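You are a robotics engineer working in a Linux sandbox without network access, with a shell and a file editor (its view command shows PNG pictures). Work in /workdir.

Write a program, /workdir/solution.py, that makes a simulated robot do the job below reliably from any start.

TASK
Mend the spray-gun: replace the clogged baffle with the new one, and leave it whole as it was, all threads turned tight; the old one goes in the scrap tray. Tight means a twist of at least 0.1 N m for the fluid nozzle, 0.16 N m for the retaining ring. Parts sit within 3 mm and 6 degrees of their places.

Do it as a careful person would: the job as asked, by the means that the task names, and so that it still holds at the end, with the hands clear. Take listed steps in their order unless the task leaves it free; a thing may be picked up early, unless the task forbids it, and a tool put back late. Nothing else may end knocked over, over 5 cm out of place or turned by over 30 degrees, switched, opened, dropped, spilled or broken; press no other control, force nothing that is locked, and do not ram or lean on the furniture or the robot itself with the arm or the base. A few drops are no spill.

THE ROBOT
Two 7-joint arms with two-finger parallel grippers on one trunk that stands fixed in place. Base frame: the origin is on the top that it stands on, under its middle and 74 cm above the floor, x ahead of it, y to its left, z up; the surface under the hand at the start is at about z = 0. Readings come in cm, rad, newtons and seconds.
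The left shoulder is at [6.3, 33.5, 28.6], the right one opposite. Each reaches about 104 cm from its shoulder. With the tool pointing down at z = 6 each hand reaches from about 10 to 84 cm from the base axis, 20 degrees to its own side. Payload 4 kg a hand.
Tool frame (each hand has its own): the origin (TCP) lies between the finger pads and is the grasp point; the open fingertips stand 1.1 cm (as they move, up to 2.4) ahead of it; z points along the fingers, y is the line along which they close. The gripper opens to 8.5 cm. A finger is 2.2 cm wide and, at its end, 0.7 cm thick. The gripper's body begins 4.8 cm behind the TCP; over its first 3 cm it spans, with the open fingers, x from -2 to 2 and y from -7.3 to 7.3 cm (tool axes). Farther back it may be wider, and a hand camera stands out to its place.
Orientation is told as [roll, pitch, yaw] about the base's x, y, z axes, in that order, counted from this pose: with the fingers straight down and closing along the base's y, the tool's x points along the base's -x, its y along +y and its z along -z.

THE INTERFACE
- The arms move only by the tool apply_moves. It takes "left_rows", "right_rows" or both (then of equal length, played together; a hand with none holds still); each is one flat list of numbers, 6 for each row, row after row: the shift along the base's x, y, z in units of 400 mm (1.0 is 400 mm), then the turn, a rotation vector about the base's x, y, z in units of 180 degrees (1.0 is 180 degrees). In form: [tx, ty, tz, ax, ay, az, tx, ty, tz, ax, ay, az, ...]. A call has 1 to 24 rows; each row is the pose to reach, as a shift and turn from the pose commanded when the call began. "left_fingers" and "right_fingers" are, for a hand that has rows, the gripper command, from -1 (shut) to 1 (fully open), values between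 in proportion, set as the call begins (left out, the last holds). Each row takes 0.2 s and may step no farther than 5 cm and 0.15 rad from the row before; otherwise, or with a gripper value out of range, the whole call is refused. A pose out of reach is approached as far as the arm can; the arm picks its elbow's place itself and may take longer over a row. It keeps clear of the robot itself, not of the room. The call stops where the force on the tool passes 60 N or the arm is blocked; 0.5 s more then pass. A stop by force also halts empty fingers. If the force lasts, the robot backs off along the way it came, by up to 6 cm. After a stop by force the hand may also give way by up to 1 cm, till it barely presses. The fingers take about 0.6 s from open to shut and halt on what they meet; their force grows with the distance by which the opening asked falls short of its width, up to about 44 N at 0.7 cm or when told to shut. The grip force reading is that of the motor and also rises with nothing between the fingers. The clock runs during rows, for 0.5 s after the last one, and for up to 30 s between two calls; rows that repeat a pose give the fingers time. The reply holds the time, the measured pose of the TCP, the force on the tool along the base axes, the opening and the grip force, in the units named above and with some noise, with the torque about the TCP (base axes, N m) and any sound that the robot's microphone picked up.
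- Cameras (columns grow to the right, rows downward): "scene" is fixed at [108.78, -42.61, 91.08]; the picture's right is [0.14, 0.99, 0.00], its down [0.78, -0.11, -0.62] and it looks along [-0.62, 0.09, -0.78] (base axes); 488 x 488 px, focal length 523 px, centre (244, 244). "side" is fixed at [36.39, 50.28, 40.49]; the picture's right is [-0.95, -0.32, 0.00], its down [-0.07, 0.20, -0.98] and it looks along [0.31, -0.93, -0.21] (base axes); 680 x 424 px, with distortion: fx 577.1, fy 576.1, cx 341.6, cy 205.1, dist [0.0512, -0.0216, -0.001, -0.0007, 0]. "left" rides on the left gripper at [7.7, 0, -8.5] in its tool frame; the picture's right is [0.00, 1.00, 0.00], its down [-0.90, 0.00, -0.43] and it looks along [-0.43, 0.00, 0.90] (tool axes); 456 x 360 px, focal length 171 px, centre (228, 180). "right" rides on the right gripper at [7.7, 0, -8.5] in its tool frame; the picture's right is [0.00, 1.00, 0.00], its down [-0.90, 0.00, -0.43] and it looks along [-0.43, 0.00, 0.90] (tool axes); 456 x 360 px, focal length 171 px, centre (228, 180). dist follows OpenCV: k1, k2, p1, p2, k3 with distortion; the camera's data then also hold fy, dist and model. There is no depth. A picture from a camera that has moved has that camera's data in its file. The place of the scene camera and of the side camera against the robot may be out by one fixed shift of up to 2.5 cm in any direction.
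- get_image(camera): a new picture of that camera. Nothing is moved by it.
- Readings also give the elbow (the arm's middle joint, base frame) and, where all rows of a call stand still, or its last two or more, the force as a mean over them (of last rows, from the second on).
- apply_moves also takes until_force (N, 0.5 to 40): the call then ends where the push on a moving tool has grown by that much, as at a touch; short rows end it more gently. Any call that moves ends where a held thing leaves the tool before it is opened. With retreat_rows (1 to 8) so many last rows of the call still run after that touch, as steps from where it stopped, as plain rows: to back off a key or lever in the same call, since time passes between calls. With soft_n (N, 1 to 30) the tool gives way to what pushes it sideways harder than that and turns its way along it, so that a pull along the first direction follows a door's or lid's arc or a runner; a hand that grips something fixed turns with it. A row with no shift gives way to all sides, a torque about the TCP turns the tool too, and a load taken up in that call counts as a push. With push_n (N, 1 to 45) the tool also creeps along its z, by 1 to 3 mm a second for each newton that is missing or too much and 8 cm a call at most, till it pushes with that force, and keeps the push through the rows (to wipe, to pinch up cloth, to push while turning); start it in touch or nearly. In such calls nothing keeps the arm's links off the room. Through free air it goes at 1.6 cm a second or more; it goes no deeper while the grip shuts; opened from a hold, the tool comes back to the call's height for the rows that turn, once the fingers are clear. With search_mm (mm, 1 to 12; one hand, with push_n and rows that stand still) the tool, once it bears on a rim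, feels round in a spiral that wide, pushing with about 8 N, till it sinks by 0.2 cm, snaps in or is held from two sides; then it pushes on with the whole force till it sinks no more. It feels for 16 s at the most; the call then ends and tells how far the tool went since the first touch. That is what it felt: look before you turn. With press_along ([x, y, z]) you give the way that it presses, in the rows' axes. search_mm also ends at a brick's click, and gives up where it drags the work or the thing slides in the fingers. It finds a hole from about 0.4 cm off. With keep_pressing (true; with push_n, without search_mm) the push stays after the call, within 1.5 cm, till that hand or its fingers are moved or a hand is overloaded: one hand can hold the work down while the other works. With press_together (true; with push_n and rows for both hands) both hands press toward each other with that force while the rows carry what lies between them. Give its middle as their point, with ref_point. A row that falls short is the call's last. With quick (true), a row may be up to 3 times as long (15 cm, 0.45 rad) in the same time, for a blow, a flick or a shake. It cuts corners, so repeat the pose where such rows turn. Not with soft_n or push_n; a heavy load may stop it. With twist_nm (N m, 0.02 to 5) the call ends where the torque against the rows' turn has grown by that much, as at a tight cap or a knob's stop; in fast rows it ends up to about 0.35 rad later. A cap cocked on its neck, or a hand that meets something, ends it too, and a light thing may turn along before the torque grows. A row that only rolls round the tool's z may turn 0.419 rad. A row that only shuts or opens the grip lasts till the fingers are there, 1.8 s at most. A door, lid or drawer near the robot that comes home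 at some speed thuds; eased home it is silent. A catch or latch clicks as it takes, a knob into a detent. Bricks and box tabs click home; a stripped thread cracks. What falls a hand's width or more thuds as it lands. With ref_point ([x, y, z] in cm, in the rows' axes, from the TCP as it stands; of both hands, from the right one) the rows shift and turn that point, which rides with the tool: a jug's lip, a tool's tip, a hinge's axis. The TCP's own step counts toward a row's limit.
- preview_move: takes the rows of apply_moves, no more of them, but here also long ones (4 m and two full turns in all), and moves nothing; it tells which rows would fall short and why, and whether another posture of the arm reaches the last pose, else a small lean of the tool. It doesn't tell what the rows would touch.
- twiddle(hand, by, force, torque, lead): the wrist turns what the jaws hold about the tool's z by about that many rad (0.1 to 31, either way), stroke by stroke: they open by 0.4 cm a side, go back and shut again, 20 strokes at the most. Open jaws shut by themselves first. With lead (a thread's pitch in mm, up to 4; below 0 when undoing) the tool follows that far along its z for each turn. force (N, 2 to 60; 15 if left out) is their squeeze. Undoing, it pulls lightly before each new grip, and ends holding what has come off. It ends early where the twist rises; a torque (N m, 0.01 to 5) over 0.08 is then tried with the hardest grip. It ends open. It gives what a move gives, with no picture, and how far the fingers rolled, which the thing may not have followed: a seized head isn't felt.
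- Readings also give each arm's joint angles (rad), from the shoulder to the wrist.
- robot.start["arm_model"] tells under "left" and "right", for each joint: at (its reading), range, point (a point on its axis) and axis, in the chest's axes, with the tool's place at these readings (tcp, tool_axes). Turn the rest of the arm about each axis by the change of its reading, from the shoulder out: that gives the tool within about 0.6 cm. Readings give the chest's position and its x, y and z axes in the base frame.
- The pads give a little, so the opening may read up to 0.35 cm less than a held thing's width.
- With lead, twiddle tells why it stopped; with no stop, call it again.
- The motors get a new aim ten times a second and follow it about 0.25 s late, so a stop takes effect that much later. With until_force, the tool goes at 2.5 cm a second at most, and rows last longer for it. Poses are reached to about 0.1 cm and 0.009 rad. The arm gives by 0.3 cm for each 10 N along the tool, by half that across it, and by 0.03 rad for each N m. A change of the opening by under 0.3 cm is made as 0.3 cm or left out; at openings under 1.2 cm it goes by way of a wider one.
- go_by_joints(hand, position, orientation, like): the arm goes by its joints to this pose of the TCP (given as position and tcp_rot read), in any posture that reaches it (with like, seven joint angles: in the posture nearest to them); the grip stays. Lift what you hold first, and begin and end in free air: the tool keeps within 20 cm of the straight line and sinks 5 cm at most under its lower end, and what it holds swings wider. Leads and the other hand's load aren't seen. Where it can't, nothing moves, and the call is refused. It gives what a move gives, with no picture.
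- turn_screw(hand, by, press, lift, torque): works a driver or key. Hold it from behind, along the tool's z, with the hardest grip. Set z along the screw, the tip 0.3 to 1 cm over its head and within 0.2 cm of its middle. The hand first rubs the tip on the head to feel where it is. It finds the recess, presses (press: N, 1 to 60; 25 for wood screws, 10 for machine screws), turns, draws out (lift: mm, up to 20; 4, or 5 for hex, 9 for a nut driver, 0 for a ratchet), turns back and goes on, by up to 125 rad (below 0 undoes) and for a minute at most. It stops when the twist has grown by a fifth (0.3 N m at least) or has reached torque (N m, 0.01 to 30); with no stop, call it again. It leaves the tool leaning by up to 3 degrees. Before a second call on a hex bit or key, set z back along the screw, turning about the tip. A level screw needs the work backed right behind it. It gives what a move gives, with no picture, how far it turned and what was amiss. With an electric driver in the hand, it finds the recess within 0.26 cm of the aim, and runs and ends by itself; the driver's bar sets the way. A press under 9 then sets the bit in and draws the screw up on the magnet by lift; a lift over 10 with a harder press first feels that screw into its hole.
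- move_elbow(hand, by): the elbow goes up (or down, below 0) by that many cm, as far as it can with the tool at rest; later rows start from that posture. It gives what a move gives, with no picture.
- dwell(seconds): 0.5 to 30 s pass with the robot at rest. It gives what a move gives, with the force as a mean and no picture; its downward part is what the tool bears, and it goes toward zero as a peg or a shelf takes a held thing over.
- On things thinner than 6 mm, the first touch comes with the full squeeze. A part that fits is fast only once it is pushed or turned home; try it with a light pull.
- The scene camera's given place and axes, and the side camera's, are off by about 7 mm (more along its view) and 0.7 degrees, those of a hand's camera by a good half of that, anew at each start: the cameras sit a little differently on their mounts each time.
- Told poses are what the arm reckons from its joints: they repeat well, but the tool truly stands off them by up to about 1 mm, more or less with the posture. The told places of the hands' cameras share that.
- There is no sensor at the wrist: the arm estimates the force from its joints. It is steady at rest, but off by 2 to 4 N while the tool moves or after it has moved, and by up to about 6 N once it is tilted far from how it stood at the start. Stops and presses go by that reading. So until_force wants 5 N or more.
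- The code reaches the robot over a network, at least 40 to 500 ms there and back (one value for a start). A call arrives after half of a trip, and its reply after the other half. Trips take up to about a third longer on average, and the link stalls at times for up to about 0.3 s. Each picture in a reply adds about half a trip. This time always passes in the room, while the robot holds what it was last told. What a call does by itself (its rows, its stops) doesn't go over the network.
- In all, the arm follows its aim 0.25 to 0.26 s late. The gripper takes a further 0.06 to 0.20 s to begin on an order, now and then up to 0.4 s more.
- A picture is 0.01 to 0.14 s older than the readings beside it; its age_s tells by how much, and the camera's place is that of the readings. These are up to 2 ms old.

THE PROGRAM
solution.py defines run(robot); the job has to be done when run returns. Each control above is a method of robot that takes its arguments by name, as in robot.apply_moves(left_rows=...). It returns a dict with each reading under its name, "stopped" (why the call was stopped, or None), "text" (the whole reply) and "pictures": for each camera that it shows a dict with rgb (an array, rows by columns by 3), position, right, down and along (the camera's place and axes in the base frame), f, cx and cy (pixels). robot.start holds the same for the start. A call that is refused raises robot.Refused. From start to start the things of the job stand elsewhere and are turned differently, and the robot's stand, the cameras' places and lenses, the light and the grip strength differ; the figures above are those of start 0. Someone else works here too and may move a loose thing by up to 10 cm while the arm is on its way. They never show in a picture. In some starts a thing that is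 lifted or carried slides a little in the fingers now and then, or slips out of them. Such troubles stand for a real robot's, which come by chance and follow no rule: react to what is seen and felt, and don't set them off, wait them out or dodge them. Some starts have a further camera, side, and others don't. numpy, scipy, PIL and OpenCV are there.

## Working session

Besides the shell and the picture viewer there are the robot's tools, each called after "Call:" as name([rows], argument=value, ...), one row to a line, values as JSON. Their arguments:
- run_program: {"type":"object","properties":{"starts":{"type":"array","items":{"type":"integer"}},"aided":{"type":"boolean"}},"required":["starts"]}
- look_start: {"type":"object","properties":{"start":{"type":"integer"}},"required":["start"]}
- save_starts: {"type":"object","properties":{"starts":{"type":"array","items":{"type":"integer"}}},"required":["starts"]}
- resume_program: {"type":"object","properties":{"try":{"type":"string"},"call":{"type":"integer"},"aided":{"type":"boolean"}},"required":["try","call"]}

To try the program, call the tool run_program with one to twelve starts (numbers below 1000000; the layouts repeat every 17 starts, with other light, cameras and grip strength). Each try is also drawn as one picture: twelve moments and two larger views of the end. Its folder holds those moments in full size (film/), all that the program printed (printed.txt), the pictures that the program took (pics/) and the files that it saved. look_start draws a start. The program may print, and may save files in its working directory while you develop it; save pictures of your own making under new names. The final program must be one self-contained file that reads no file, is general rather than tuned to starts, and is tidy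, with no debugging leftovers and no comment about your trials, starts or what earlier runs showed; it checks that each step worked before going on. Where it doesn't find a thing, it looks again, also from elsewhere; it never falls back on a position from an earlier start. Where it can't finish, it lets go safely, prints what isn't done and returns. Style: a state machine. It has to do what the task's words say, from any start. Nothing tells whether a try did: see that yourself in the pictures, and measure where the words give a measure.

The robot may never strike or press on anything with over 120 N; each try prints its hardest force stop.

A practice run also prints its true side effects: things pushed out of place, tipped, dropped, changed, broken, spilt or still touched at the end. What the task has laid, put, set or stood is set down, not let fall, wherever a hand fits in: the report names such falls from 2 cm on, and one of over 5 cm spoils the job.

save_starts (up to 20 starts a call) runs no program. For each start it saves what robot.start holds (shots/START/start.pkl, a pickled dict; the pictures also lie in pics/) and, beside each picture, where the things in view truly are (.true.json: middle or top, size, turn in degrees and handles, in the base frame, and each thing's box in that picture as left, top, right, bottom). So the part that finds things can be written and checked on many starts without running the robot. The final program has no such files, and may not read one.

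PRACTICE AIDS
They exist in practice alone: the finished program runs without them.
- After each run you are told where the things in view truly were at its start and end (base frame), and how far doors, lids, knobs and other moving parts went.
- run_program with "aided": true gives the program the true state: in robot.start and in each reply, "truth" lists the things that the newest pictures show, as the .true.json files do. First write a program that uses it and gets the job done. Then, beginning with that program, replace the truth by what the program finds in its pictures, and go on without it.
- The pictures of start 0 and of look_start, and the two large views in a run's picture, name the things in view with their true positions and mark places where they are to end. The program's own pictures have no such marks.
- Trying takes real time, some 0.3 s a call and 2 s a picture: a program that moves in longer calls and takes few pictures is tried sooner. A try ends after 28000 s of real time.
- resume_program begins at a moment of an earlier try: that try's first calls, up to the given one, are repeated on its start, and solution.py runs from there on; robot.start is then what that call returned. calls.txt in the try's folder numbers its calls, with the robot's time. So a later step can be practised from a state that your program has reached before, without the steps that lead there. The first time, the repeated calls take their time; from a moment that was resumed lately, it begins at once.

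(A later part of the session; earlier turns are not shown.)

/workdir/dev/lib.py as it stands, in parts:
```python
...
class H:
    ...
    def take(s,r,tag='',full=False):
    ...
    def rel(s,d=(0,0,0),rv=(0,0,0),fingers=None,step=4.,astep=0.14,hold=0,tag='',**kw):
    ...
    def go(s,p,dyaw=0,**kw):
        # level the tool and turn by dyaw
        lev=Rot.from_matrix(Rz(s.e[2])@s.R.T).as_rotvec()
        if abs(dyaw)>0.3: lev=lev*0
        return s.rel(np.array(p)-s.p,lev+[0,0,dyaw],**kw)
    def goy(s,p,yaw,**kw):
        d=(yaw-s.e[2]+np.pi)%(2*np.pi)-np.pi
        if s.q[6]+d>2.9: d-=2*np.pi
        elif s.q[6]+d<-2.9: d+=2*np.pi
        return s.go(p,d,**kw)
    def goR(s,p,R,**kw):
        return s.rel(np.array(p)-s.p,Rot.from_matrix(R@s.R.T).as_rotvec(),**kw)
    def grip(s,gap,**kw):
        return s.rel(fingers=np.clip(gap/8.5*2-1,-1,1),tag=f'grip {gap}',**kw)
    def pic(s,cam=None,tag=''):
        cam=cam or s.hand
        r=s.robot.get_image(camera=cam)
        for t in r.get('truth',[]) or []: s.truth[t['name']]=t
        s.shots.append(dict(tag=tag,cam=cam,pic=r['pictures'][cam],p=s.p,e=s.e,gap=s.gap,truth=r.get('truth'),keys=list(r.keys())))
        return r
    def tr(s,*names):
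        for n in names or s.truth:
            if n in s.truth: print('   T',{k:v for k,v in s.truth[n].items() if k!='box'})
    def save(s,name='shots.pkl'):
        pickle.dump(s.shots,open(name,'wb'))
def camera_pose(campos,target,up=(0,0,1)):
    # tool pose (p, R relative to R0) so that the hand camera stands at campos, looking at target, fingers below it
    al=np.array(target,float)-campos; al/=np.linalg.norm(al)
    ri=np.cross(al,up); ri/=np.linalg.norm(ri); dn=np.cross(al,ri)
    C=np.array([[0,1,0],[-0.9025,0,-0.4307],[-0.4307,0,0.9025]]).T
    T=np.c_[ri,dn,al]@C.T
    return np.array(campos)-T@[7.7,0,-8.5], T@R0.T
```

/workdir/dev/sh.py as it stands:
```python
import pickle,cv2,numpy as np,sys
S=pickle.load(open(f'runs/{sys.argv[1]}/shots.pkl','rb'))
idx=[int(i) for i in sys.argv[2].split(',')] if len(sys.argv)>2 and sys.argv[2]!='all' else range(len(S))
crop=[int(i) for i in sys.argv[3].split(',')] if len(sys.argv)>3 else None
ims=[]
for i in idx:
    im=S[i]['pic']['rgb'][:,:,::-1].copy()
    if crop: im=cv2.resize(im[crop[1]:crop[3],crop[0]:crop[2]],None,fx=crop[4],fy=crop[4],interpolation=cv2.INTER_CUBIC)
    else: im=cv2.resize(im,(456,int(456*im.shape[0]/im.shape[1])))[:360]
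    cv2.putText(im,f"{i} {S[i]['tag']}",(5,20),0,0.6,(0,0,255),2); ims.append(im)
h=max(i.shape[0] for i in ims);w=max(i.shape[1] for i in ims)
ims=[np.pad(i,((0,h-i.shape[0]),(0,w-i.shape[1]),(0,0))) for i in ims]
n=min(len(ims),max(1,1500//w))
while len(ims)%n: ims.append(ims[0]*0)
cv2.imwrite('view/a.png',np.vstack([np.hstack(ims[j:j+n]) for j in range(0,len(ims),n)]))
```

```bash
cd /workdir; head -22 runs/004_start1/printed.txt | cut -c1-220; python3 dev/sh.py 004_start1 0,3,5,9,4,8 148,70,308,290,3
```

```text
[start] t=175.9 p=[54.11, -37.11, 17.48] e=[0.005, 0.002, -2.375] F=[0.5, -0.3, -0.5] M=[0.07, 0.28, 0.06] gap=6.47 gf=0.0 q7=0.717 stop=None ['taken']
[start] t=175.9 p=[45.94, -1.23, 38.4] e=[-0.002, 0.0, 0.0] F=[0.0, 0.1, 0.3] M=[0.05, -0.04, 0.07] gap=8.51 gf=0.0 q7=2.311 stop=None ['taken']
[ 51.89231648 -24.57960458  11.40721082] [2.10942375e-15 1.31616963e+00 1.74532925e+00]
[joints] t=182.5 p=[51.91, -21.62, 19.39] e=[0.002, 1.319, 1.745] F=[-2.7, -0.8, -0.3] M=[-0.29, -0.03, 0.69] gap=8.51 gf=0.0 q7=2.039 stop=None []
[] t=184.0 p=[51.82, -24.6, 11.42] e=[-0.007, 1.315, 1.74] F=[-2.3, -0.3, 0.6] M=[0.0, 0.09, 0.53] gap=8.51 gf=0.1 q7=2.128 stop=None ["left joints allow a turn about the tool's z of: [5.061, -6.109]"]
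[-0.049, 1.733, -1.436, 1.634, -0.424, -0.248, 2.128] [47.51, 36.2, 22.4]
[] t=184.9 p=[54.08, -37.1, 18.41] e=[-0.002, -0.003, -2.376] F=[1.3, 0.5, -2.3] M=[-0.11, 0.41, -0.24] gap=6.47 gf=0.0 q7=0.721 stop=None []
[] t=185.8 p=[54.08, -37.1, 18.38] e=[-0.002, -0.003, -2.376] F=[1.3, 0.5, -2.3] M=[-0.11, 0.4, -0.23] gap=6.47 gf=0.0 q7=0.721 stop=None []
[grip 0] t=188.4 p=[54.06, -37.11, 18.37] e=[0.004, 0.002, -2.376] F=[1.2, 0.1, -0.2] M=[0.03, 0.29, -0.04] gap=2.66 gf=43.5 q7=0.721 stop=None []
   T {'name': 'air cap', 'centre': [54.1, -37.1, 16.8], 'size': [3.2, 3.2, 3.3], 'yaw': 135.0, 'tilt': 0, 'foot_top_z': [15.2, 18.5]}
[lift] t=190.0 p=[54.09, -37.12, 22.89] e=[0.002, 0.002, -2.376] F=[0.2, -0.5, -1.6] M=[0.0, 0.21, -0.12] gap=2.66 gf=43.4 q7=0.737 stop=None []
   T {'name': 'air cap', 'centre': [54.1, -37.1, 21.4], 'size': [3.2, 3.2, 3.3], 'yaw': 135.0, 'tilt': 0, 'foot_top_z': [19.7, 23.0]}
[] t=192.1 p=[49.73, -12.68, 16.44] e=[-0.003, 1.314, 1.743] F=[-1.1, 0.2, -1.1] M=[-0.23, 0.03, 0.41] gap=8.51 gf=0.2 q7=2.04 stop=None ["left joints allow a turn about the tool's z of: [3.142, -6.109]"]
[] t=193.6 p=[62.01, -26.97, 22.98] e=[0.004, -0.002, -2.375] F=[1.9, -0.7, -0.6] M=[-0.11, 0.38, 0.19] gap=2.66 gf=43.7 q7=0.546 stop=None []
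[] t=195.3 p=[62.06, -26.95, 5.48] e=[-0.002, 0.002, -2.374] F=[0.2, 0.9, -0.3] M=[-0.38, 0.22, 0.02] gap=2.66 gf=43.6 q7=0.511 stop=None []
[down] t=197.5 p=[62.08, -26.94, 4.41] e=[-0.002, 0.002, -2.375] F=[0.2, -0.8, 1.8] M=[0.02, 0.25, -0.05] gap=2.66 gf=43.5 q7=0.508 stop=stopped in row 7 (right hand): the force on the tool changed by as much as was aske
   T {'name': 'air cap', 'centre': [62.1, -26.9, 2.9], 'size': [3.2, 3.2, 3.3], 'yaw': 135.0, 'tilt': 0, 'foot_top_z': [1.2, 4.5]}
[grip 4.5] t=199.0 p=[61.98, -26.91, 4.37] e=[-0.002, 0.002, -2.375] F=[0.2, -1.1, 1.2] M=[0.09, 0.17, -0.05] gap=4.48 gf=0.0 q7=0.508 stop=None []
   T {'name': 'air cap', 'centre': [62.0, -26.9, 2.9], 'size': [3.2, 3.2, 3.3], 'yaw': 135.0, 'tilt': 0, 'foot_top_z': [1.2, 4.5]}
[] t=201.8 p=[62.1, -27.07, 22.84] e=[-0.005, 0.0, -2.374] F=[0.9, 0.2, 0.6] M=[-0.26, 0.26, -0.02] gap=4.48 gf=0.1 q7=0.559 stop=None []
[] t=203.3 p=[54.02, -37.08, 23.1] e=[-0.002, 0.003, -2.373] F=[1.4, 0.8, -0.4] M=[-0.06, 0.38, -0.08] gap=4.48 gf=0.0 q7=0.747 stop=None []
[] t=205.4 p=[54.12, -37.11, 17.85] e=[0.003, -0.007, -2.373] F=[0.5, -0.5, 0.0] M=[-0.06, 0.25, -0.05] gap=4.48 gf=0.1 q7=0.723 stop=None []
```

View /workdir/view/a.png

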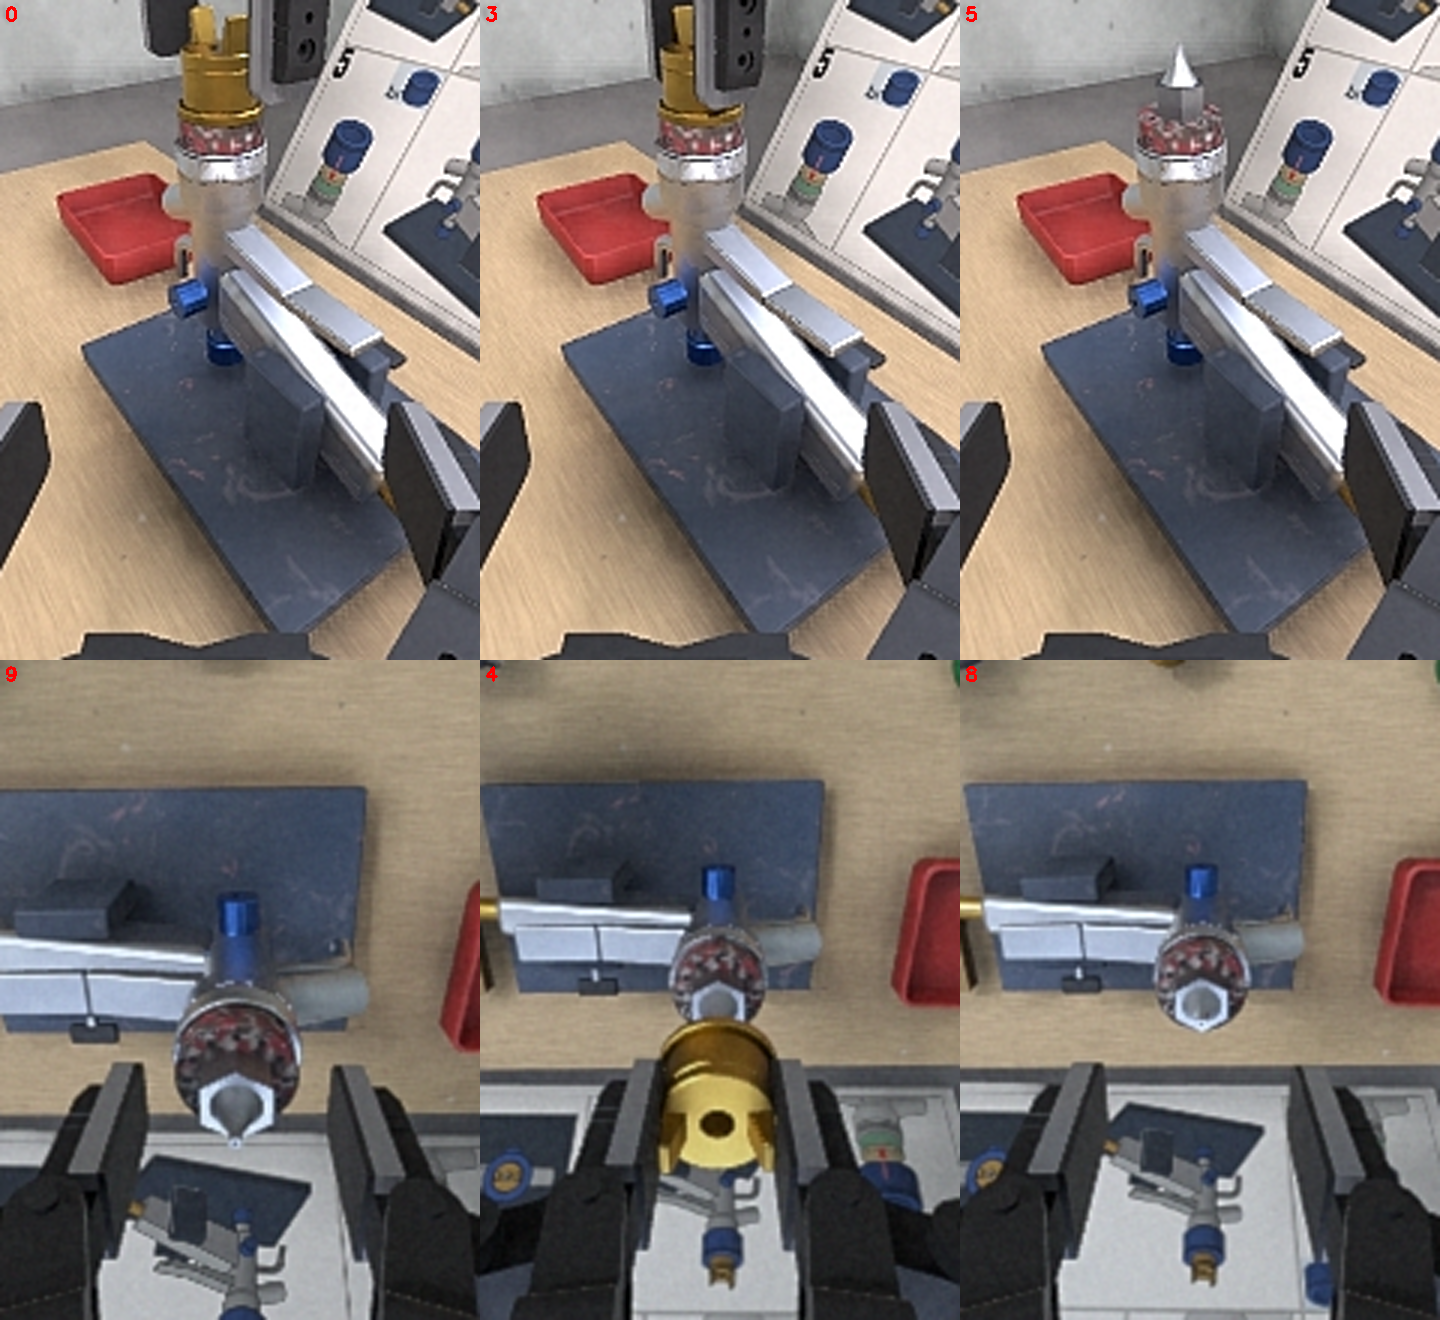

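```bash
cd /workdir; python3 dev/sh.py 002_start1 0,1,2,3,4,5
```

```text
(no output)
```

View /workdir/view/a.png

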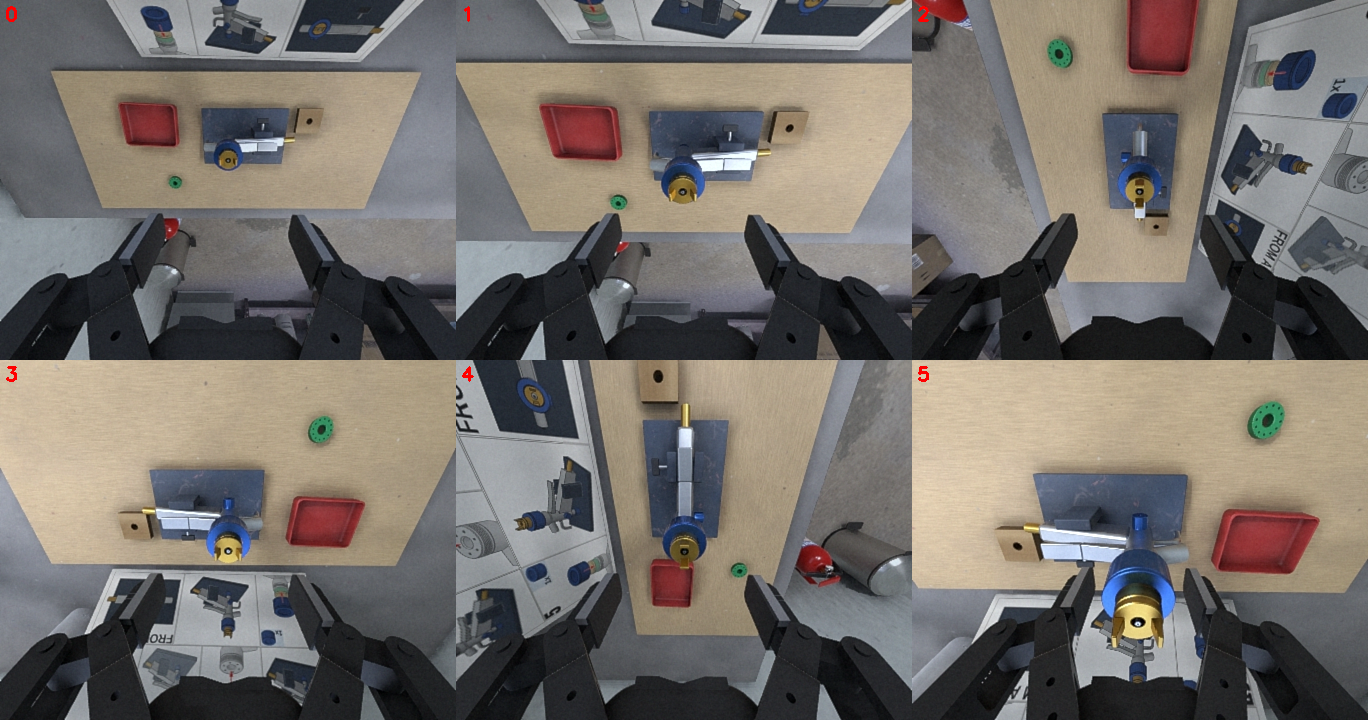

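```bash
cd /workdir; cat > dev/ba0.py <<'E'
import pickle,cv2,numpy as np
from scipy.optimize import least_squares
from scipy.spatial.transform import Rotation as Rot
S=pickle.load(open('runs/002_start1/shots.pkl','rb'))[:6]
obs={0:[(309,120),(175,182),(228,160)],1:[(333,128),(162,202),(227,191)],2:[(244,227),(147,53),(228,191)],3:[(136,166),(321,69),(228,191)],4:[(202,16),(283,210),(228,191)],5:[(106,186),(355,60),(227,262)]}
def cen(im,u,v,r):
    g=im.astype(float).sum(2); w=g[v-r:v+r+1,u-r:u+r+1]
    hi=np.percentile(w,70);lo=w.min(); m=np.clip((hi*0.7+lo*0.3-w)/((hi-lo)*.4),0,1)
    yy,xx=np.mgrid[-r:r+1,-r:r+1]; m*=(xx**2+yy**2<=r*r)
    return u+(m*xx).sum()/m.sum(),v+(m*yy).sum()/m.sum()
O=[]
for i,o in obs.items():
    for k,(u,v) in enumerate(o):
        r=[7,4,5][k]+(3 if i==5 else 0)
        O.append((i,k,cen(S[i]['pic']['rgb'],u,v,r)))
    p=S[i]['pic']; C=np.c_[p['right'],p['down'],p['along']]; T=Rot.from_euler('xyz',S[i]['e']).as_matrix()@np.diag([-1,1,-1])
    print(T.T@(p['position']-S[i]['p']),(T.T@C)[:,2])
def res(x):
    P=x[6:].reshape(-1,3);r=[]
    for i,k,uv in O:
        p=S[i]['pic']; C=np.c_[p['right'],p['down'],p['along']]
        q=(C@Rot.from_rotvec(x[3:6]).as_matrix()).T@(P[k]-p['position']-C@x[:3])
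        r+=[p['f']*q[0]/q[2]+p['cx']-.5-uv[0],p['f']*q[1]/q[2]+p['cy']-.5-uv[1]]
    return np.r_[np.array(r)/.5,x[:3]/.3,x[3:6]/.007,(P[0,2]-2.6)/.03]
x=least_squares(res,np.r_[np.zeros(6),40,-28,2.6,71,-38,2,54,-37,17]);print(x.x.round(3),x.fun.round(1))
d=x.x[6:8]-x.x[12:14];print(d@[-.7071,.7071],d@[-.7071,-.7071])
E
python3 dev/ba0.py
```

```text
[ 7.56348214  0.01446711 -8.35513786] [-4.29455478e-01  8.55161541e-05  9.03165037e-01]
[ 7.56291628  0.0151726  -8.35739595] [-4.27547475e-01 -5.67817958e-04  9.04024371e-01]
[ 7.68365668 -0.09083269 -8.36558243] [-4.30024759e-01  7.53132785e-04  9.02865167e-01]
[ 7.81465958e+00  4.51846417e-03 -8.35930471e+00] [-4.30821727e-01 -3.14889359e-05  9.02476819e-01]
[ 7.70628059  0.11303171 -8.33795319] [-0.43184992 -0.0020367   0.90203818]
[ 7.77357499  0.01384981 -8.31451382] [-0.43200766  0.00100696  0.90183758]
[ 8.0000e-02 -1.5000e-01  4.0000e-02 -2.0000e-03 -4.0000e-03 -2.0000e-03
  3.9662e+01 -2.7347e+01  2.6010e+00  7.1614e+01 -3.8418e+01  2.1420e+00
  5.4184e+01 -3.7005e+01  1.7461e+01] [ 0.2  0.2 -0.4  0.2 -0.4  0.4  0.2  0.2 -0.  -0.1  0.3  0.3 -0.  -0.4
 -0.1 -0.3  0.2 -0.6  0.1  0.1 -0.7  1.2  0.3  0.4 -0.1 -0.2  0.1 -0.3
  0.  -0.3  0.2 -0.   0.2 -0.7 -0.3 -0.   0.3 -0.5  0.1 -0.3 -0.6 -0.3
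  0. ]
17.097394639828043 3.440173170391867
```

```bash
cd /workdir; cat >> dev/lib.py <<'E'
def stroke(h,ang,dz,**kw):
    n=int(np.ceil(abs(ang)/0.41))
    ax=h.R@[0,0,1]
    rows=[np.r_[0,0,dz*i/n/40,np.array([0,0,1])*ang*i/n/np.pi] for i in range(1,n+1)]
    try:
        return h.take(h.robot.apply_moves(right_rows=[float(x) for x in np.ravel(rows)],**kw),'stroke')
    except h.robot.Refused as e:
        print('refused',e)
        if dz==0: raise
        return stroke(h,ang,0,**kw)
E
cat > dev/e4.py <<'E'
def run(robot):
    t0=time.time()
    h=H(robot)
    try: work(h,robot)
    finally: h.save(); print('real',time.time()-t0)
def unscrew(h,name,g,z,opening,ang,pitch):
    for k in range(6):
        h.grip(0)
        stroke(h,ang,pitch*ang/2/np.pi); h.pic(tag='stroke');h.tr(name,'air cap','clogged baffle')
        if k>=1:
            f0=h.r['right_contact_force'][2]
            r=h.rel([0,0,0.3],tag='pull')
            if r['right_contact_force'][2]>-6: return
            h.rel([0,0,-0.3])
        h.grip(opening)
        stroke(h,-ang,0)
def work(h,robot):
    g=np.array(h.truth['retaining ring']['centre']); g[2]=0
    u=np.array([-.7071,.7071,0]); v=np.array([.7071,.7071,0]); Z=np.array([0,0,1.])
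    h.goy(g+[0,0,32],0*D,tag='above');h.pic(tag='over')
    h.goy(g+[0,0,21],0*D,fingers=0.45);h.pic(tag='over')
    h.go(g+[0,0,16.1]);h.go(g+[0,0,16.1]);h.pic()
    unscrew(h,'retaining ring',g,16.1,5.6,350*D,0.14)
    h.rel([0,0,6],tag='lift');h.pic(tag='held ring');h.tr('retaining ring')
    stroke(h,-125*D,0)
    a=g+u*10+v*12
    h.go(a+Z*23);h.go(a+Z*4.8)
    h.rel([0,0,-2],until_force=6,step=0.25,tag='down');h.pic();h.tr('retaining ring')
    h.grip(6)
    h.go(a+Z*23);h.go(g+Z*23);h.go(g+Z*18.3,fingers=0);h.go(g+Z*18.3);h.pic(tag='cap')
    h.grip(0);h.rel([0,0,4],tag='lift');h.pic(tag='held cap');h.tr('air cap')
    b=g+u*19+v*11
    h.go(b+Z*22);h.go(b+Z*5.3)
    h.rel([0,0,-2],until_force=6,step=0.25,tag='down');h.pic();h.tr('air cap')
    h.grip(4.2)
    h.go(b+Z*22);h.go(g+Z*22);stroke(h,-180*D,0)
    h.goy(g+Z*17.8,45*D);h.goy(g+Z*17.8,45*D);h.pic(tag='nozzle')
    unscrew(h,'fluid nozzle',g,17.8,3.0,300*D,0.1)
    h.rel([0,0,4],tag='lift');h.pic(tag='held nozzle');h.tr('fluid nozzle','clogged baffle')
    stroke(h,-120*D,0)
    l=H(robot,'left'); l.shots=h.shots
    w=np.array([np.cos(70*D),np.sin(70*D),0])
    p,R=camera_pose(g+w*15+[0,0,19],g+[0,0,13])
    l.take(robot.go_by_joints(hand='left',position=list(p+w*12+Z*5),orientation=list(Rot.from_matrix(R).as_euler('xyz'))),'joints')
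    l.goR(p,R);l.pic();l.rel(w*14+Z*5)
    c=g+u*17.05-v*3.47
    h.go(c+Z*22);h.go(c+Z*8.5);h.go(c+Z*7.8);h.pic(tag='over hole')
    h.rel([0,0,-3],until_force=6,step=0.25,tag='down');h.pic();h.tr('fluid nozzle')
E
cat dev/lib.py dev/e4.py > solution.py
```

```text
(no output)
```

Call:
run_program(starts=[0,5], aided=true)

```text
start 0: the program ran to its end; ended at 127 s after 65 calls; force stops 1, the hardest at 60 N; side effects: gun board is still touched; picture: runs/005_start0/film.png
truly, at the start (base frame, cm): new baffle middle [66.9, -32.8, 1.7], turned -32.0 degrees; air cap middle [54.1, -37.1, 16.8], turned 135.0 degrees; retaining ring middle [54.1, -37.1, 14.7], turned 135.0 degrees; gun scrap top [70.3, -51.6, 1.6], turned 164.0 degrees
truly, at the end (base frame, cm): new baffle middle [66.9, -32.8, 1.7], turned -32.0 degrees; air cap middle [56.9, -38.8, 16.8], turned -32.0 degrees; retaining ring middle [56.9, -38.7, 15.0], turned -129.0 degrees; gun scrap top [70.3, -51.6, 1.6], turned 164.0 degrees; clamped spray gun middle [53.3, -36.7, 7.7], turned 150.0 degrees; spray gun work board middle [55.5, -33.6, 1.3], turned 135.0 degrees; leaflet middle [41.7, -63.9, 13.3], turned 135.0 degrees; scrap tray middle [70.3, -51.6, 2.5], turned 164.0 degrees
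, 'centre': [56.9, -38.8, 16.8], 'size': [3.2, 3.2, 3.3], 'yaw': -32.0, 'tilt': 0, 'foot_top_z': [15.2, 18.5]}
[pull] t=103.5 p=[55.95, -36.3, 19.47] e=[-0.045, -0.054, -0.257] F=[0.4, 1.1, -1.0] M=[-0.04, 0.07, -0.17] gap=0.0 gf=34.2 q7=3.065 stop=None ['stops so far: 1, the hardest at 60 N']
[lift] t=104.6 p=[55.95, -36.38, 23.4] e=[-0.045, -0.056, -0.257] F=[0.8, -1.9, -1.2] M=[0.33, 0.14, -0.16] gap=0.0 gf=34.8 q7=3.07 stop=None ['stops so far: 1, the hardest at 60 N']
   T {'name': 'fluid nozzle', 'centre': [56.9, -38.7, 15.4], 'size': [1.7, 1.9, 4.2], 'yaw': 150.0, 'tilt': 0, 'foot_top_z': [13.3, 17.5]}
[stroke] t=108.3 p=[56.0, -36.34, 23.43] e=[-0.04, -0.054, -2.347] F=[-0.9, -0.3, -0.3] M=[-0.04, -0.21, -0.16] gap=0.0 gf=35.0 q7=1.571 stop=None ['stops so far: 1, the hardest at 60 N']
[start] t=0.0 p=[45.95, -0.85, 37.6] e=[0.0, 0.0, 0.002] F=[0.0, 0.0, 0.0] M=[0.0, 0.0, 0.0] gap=8.53 gf=0.0 q7=2.354 stop=None []
[joints] t=112.9 p=[60.26, -20.15, 16.81] e=[-3.107, 1.506, -1.889] F=[-0.8, -2.2, -3.4] M=[-0.37, 0.34, -0.04] gap=8.53 gf=0.1 q7=2.058 stop=None ['stops so far: 1, the hardest at 60 N']
[] t=115.2 p=[56.21, -31.45, 12.01] e=[3.121, 1.506, -1.937] F=[-1.3, -0.7, -3.1] M=[-0.25, 0.28, 0.06] gap=8.53 gf=0.1 q7=2.007 stop=None ["left joints allow a turn about the tool's z of: [1.047, -5.061]", 'stops so far: 1, the hardest at 60 N']
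[] t=117.5 p=[61.01, -18.28, 16.97] e=[3.101, 1.508, -1.956] F=[0.2, -1.1, -2.6] M=[-0.2, 0.23, -0.38] gap=8.53 gf=0.0 q7=2.065 stop=None ["left joints allow a turn about the tool's z of: [1.047, -5.061]", 'stops so far: 1, the hardest at 60 N']
[] t=119.5 p=[39.53, -27.45, 22.0] e=[0.004, 0.002, -2.349] F=[-1.5, 0.0, -1.1] M=[-0.03, -0.18, -0.13] gap=0.0 gf=34.6 q7=1.651 stop=None ['stops so far: 1, the hardest at 60 N']
[] t=121.2 p=[39.52, -27.54, 8.47] e=[-0.005, -0.003, -2.349] F=[-0.3, -0.3, -0.2] M=[0.15, -0.05, 0.0] gap=0.0 gf=34.8 q7=1.838 stop=None ['stops so far: 1, the hardest at 60 N']
[] t=122.2 p=[39.69, -27.57, 7.84] e=[-0.004, -0.002, -2.349] F=[-0.6, 0.0, -0.1] M=[0.03, -0.15, 0.08] gap=0.0 gf=35.1 q7=1.848 stop=None ['stops so far: 1, the hardest at 60 N']
[down] t=125.9 p=[39.7, -27.55, 4.91] e=[-0.004, -0.002, -2.349] F=[-0.1, -0.2, 1.8] M=[0.05, 0.13, 0.07] gap=0.0 gf=33.9 q7=1.894 stop=None ['stops so far: 1, the hardest at 60 N']
   T {'name': 'fluid nozzle', 'centre': [56.9, -38.7, 15.4], 'size': [1.7, 1.9, 4.2], 'yaw': 150.0, 'tilt': 0, 'foot_top_z': [13.3, 17.5]}
real 257.544527053833

start 5: the program crashed; ended at 158 s after 91 calls; force stops 0; side effects: gun nozzle is still touched; picture: runs/005_start5/film.png
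truly, at the start (base frame, cm): new baffle middle [76.7, -46.5, 1.7], turned -14.0 degrees; air cap middle [57.6, -40.6, 16.8], turned 135.0 degrees; retaining ring middle [57.6, -40.6, 14.7], turned 135.0 degrees; gun scrap top [67.2, -52.4, 1.6], turned 58.0 degrees; leaflet middle [41.0, -66.8, 13.3], turned 144.0 degrees; clamped spray gun middle [54.7, -37.7, 7.7], turned 135.0 degrees
truly, at the end (base frame, cm): new baffle middle [76.7, -46.5, 1.7], turned -14.0 degrees; air cap middle [52.0, -19.4, 2.9], turned 135.0 degrees; fluid nozzle middle [57.7, -40.6, 20.2], turned 75.0 degrees; retaining ring middle [59.0, -24.9, 2.5], turned -30.0 degrees; clogged baffle middle [57.7, -40.6, 14.7], turned 135.0 degrees; gun scrap top [67.2, -52.4, 1.6], turned 58.0 degrees; clamped spray gun middle [54.8, -37.7, 7.7], turned 135.0 degrees; spray gun work board middle [59.1, -37.1, 1.3], turned 135.0 degrees; scrap tray middle [67.2, -52.4, 2.5], turned 58.0 degrees; leaflet middle [41.0, -66.8, 13.3], turned 144.0 degrees
11, -0.05] gap=3.04 gf=0.0 q7=-1.587 stop=None []
[grip 0] t=149.1 p=[57.64, -40.64, 18.12] e=[-0.004, 0.004, 0.785] F=[1.4, 0.4, -0.3] M=[-0.02, 0.02, -0.2] gap=1.68 gf=41.7 q7=-1.585 stop=None []
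[stroke] t=153.8 p=[57.69, -40.67, 18.25] e=[0.0, 0.005, -0.263] F=[-0.5, 1.3, 0.1] M=[0.22, 0.28, 0.11] gap=1.64 gf=41.9 q7=2.299 stop=None []
   T {'name': 'fluid nozzle', 'centre': [57.7, -40.6, 15.9], 'size': [1.7, 1.9, 4.2], 'yaw': -165.0, 'tilt': 0, 'foot_top_z': [13.8, 18.0]}
   T {'name': 'air cap', 'centre': [52.0, -19.4, 2.9], 'size': [3.2, 3.2, 3.3], 'yaw': 135.0, 'tilt': 0, 'foot_top_z': [1.2, 4.5]}
   T {'name': 'clogged baffle', 'centre': [57.7, -40.6, 14.7], 'size': [3.2, 3.2, 1.0], 'yaw': 135.0, 'tilt': 0, 'foot_top_z': [14.2, 15.2]}
[pull] t=154.7 p=[57.69, -40.7, 18.51] e=[-0.002, 0.007, -0.267] F=[0.8, -0.5, -0.3] M=[0.09, -0.06, 0.0] gap=1.64 gf=41.9 q7=2.297 stop=None []
[lift] t=155.4 p=[57.63, -40.68, 22.52] e=[-0.003, 0.005, -0.267] F=[1.5, -0.5, -0.7] M=[0.15, -0.01, 0.09] gap=1.64 gf=42.0 q7=2.335 stop=None []
   T {'name': 'fluid nozzle', 'centre': [57.6, -40.6, 20.1], 'size': [1.7, 1.9, 4.2], 'yaw': -166.0, 'tilt': 0, 'foot_top_z': [18.0, 22.2]}
   T {'name': 'clogged baffle', 'centre': [57.7, -40.6, 14.7], 'size': [3.2, 3.2, 1.0], 'yaw': 135.0, 'tilt': 0, 'foot_top_z': [14.2, 15.2]}
[stroke] t=157.5 p=[57.67, -40.7, 22.53] e=[0.002, -0.002, -2.361] F=[0.6, 0.3, 0.0] M=[-0.01, 0.0, -0.11] gap=1.64 gf=42.1 q7=0.967 stop=None []
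[start] t=0.0 p=[45.23, -8.28, 34.06] e=[0.002, 0.0, -0.005] F=[0.0, 0.0, 0.0] M=[0.0, 0.0, 0.0] gap=8.52 gf=0.0 q7=2.391 stop=None []
real 379.1083788871765
Traceback (most recent call last):
  File "solution.py", line 80, in run
    try: work(h,robot)
         ~~~~^^^^^^^^^
  File "solution.py", line 120, in work
    l.take(robot.go_by_joints(hand='left',position=list(p+w*12+Z*5),orientation=list(Rot.from_matrix(R).as_euler('xyz'))),'joints')
           ~~~~~~~~~~~~~~~~~~^^^^^^^^^^^^^^^^^^^^^^^^^^^^^^^^^^^^^^^^^^^^^^^^^^^^^^^^^^^^^^^^^^^^^^^^^^^^^^^^^^^^^^^^^^^^
Refused: it found no way there; nothing moved
```

```bash
cd /workdir; ls runs
```

```text
002_start1
003_start1
004_start1
005_start0
005_start5
```

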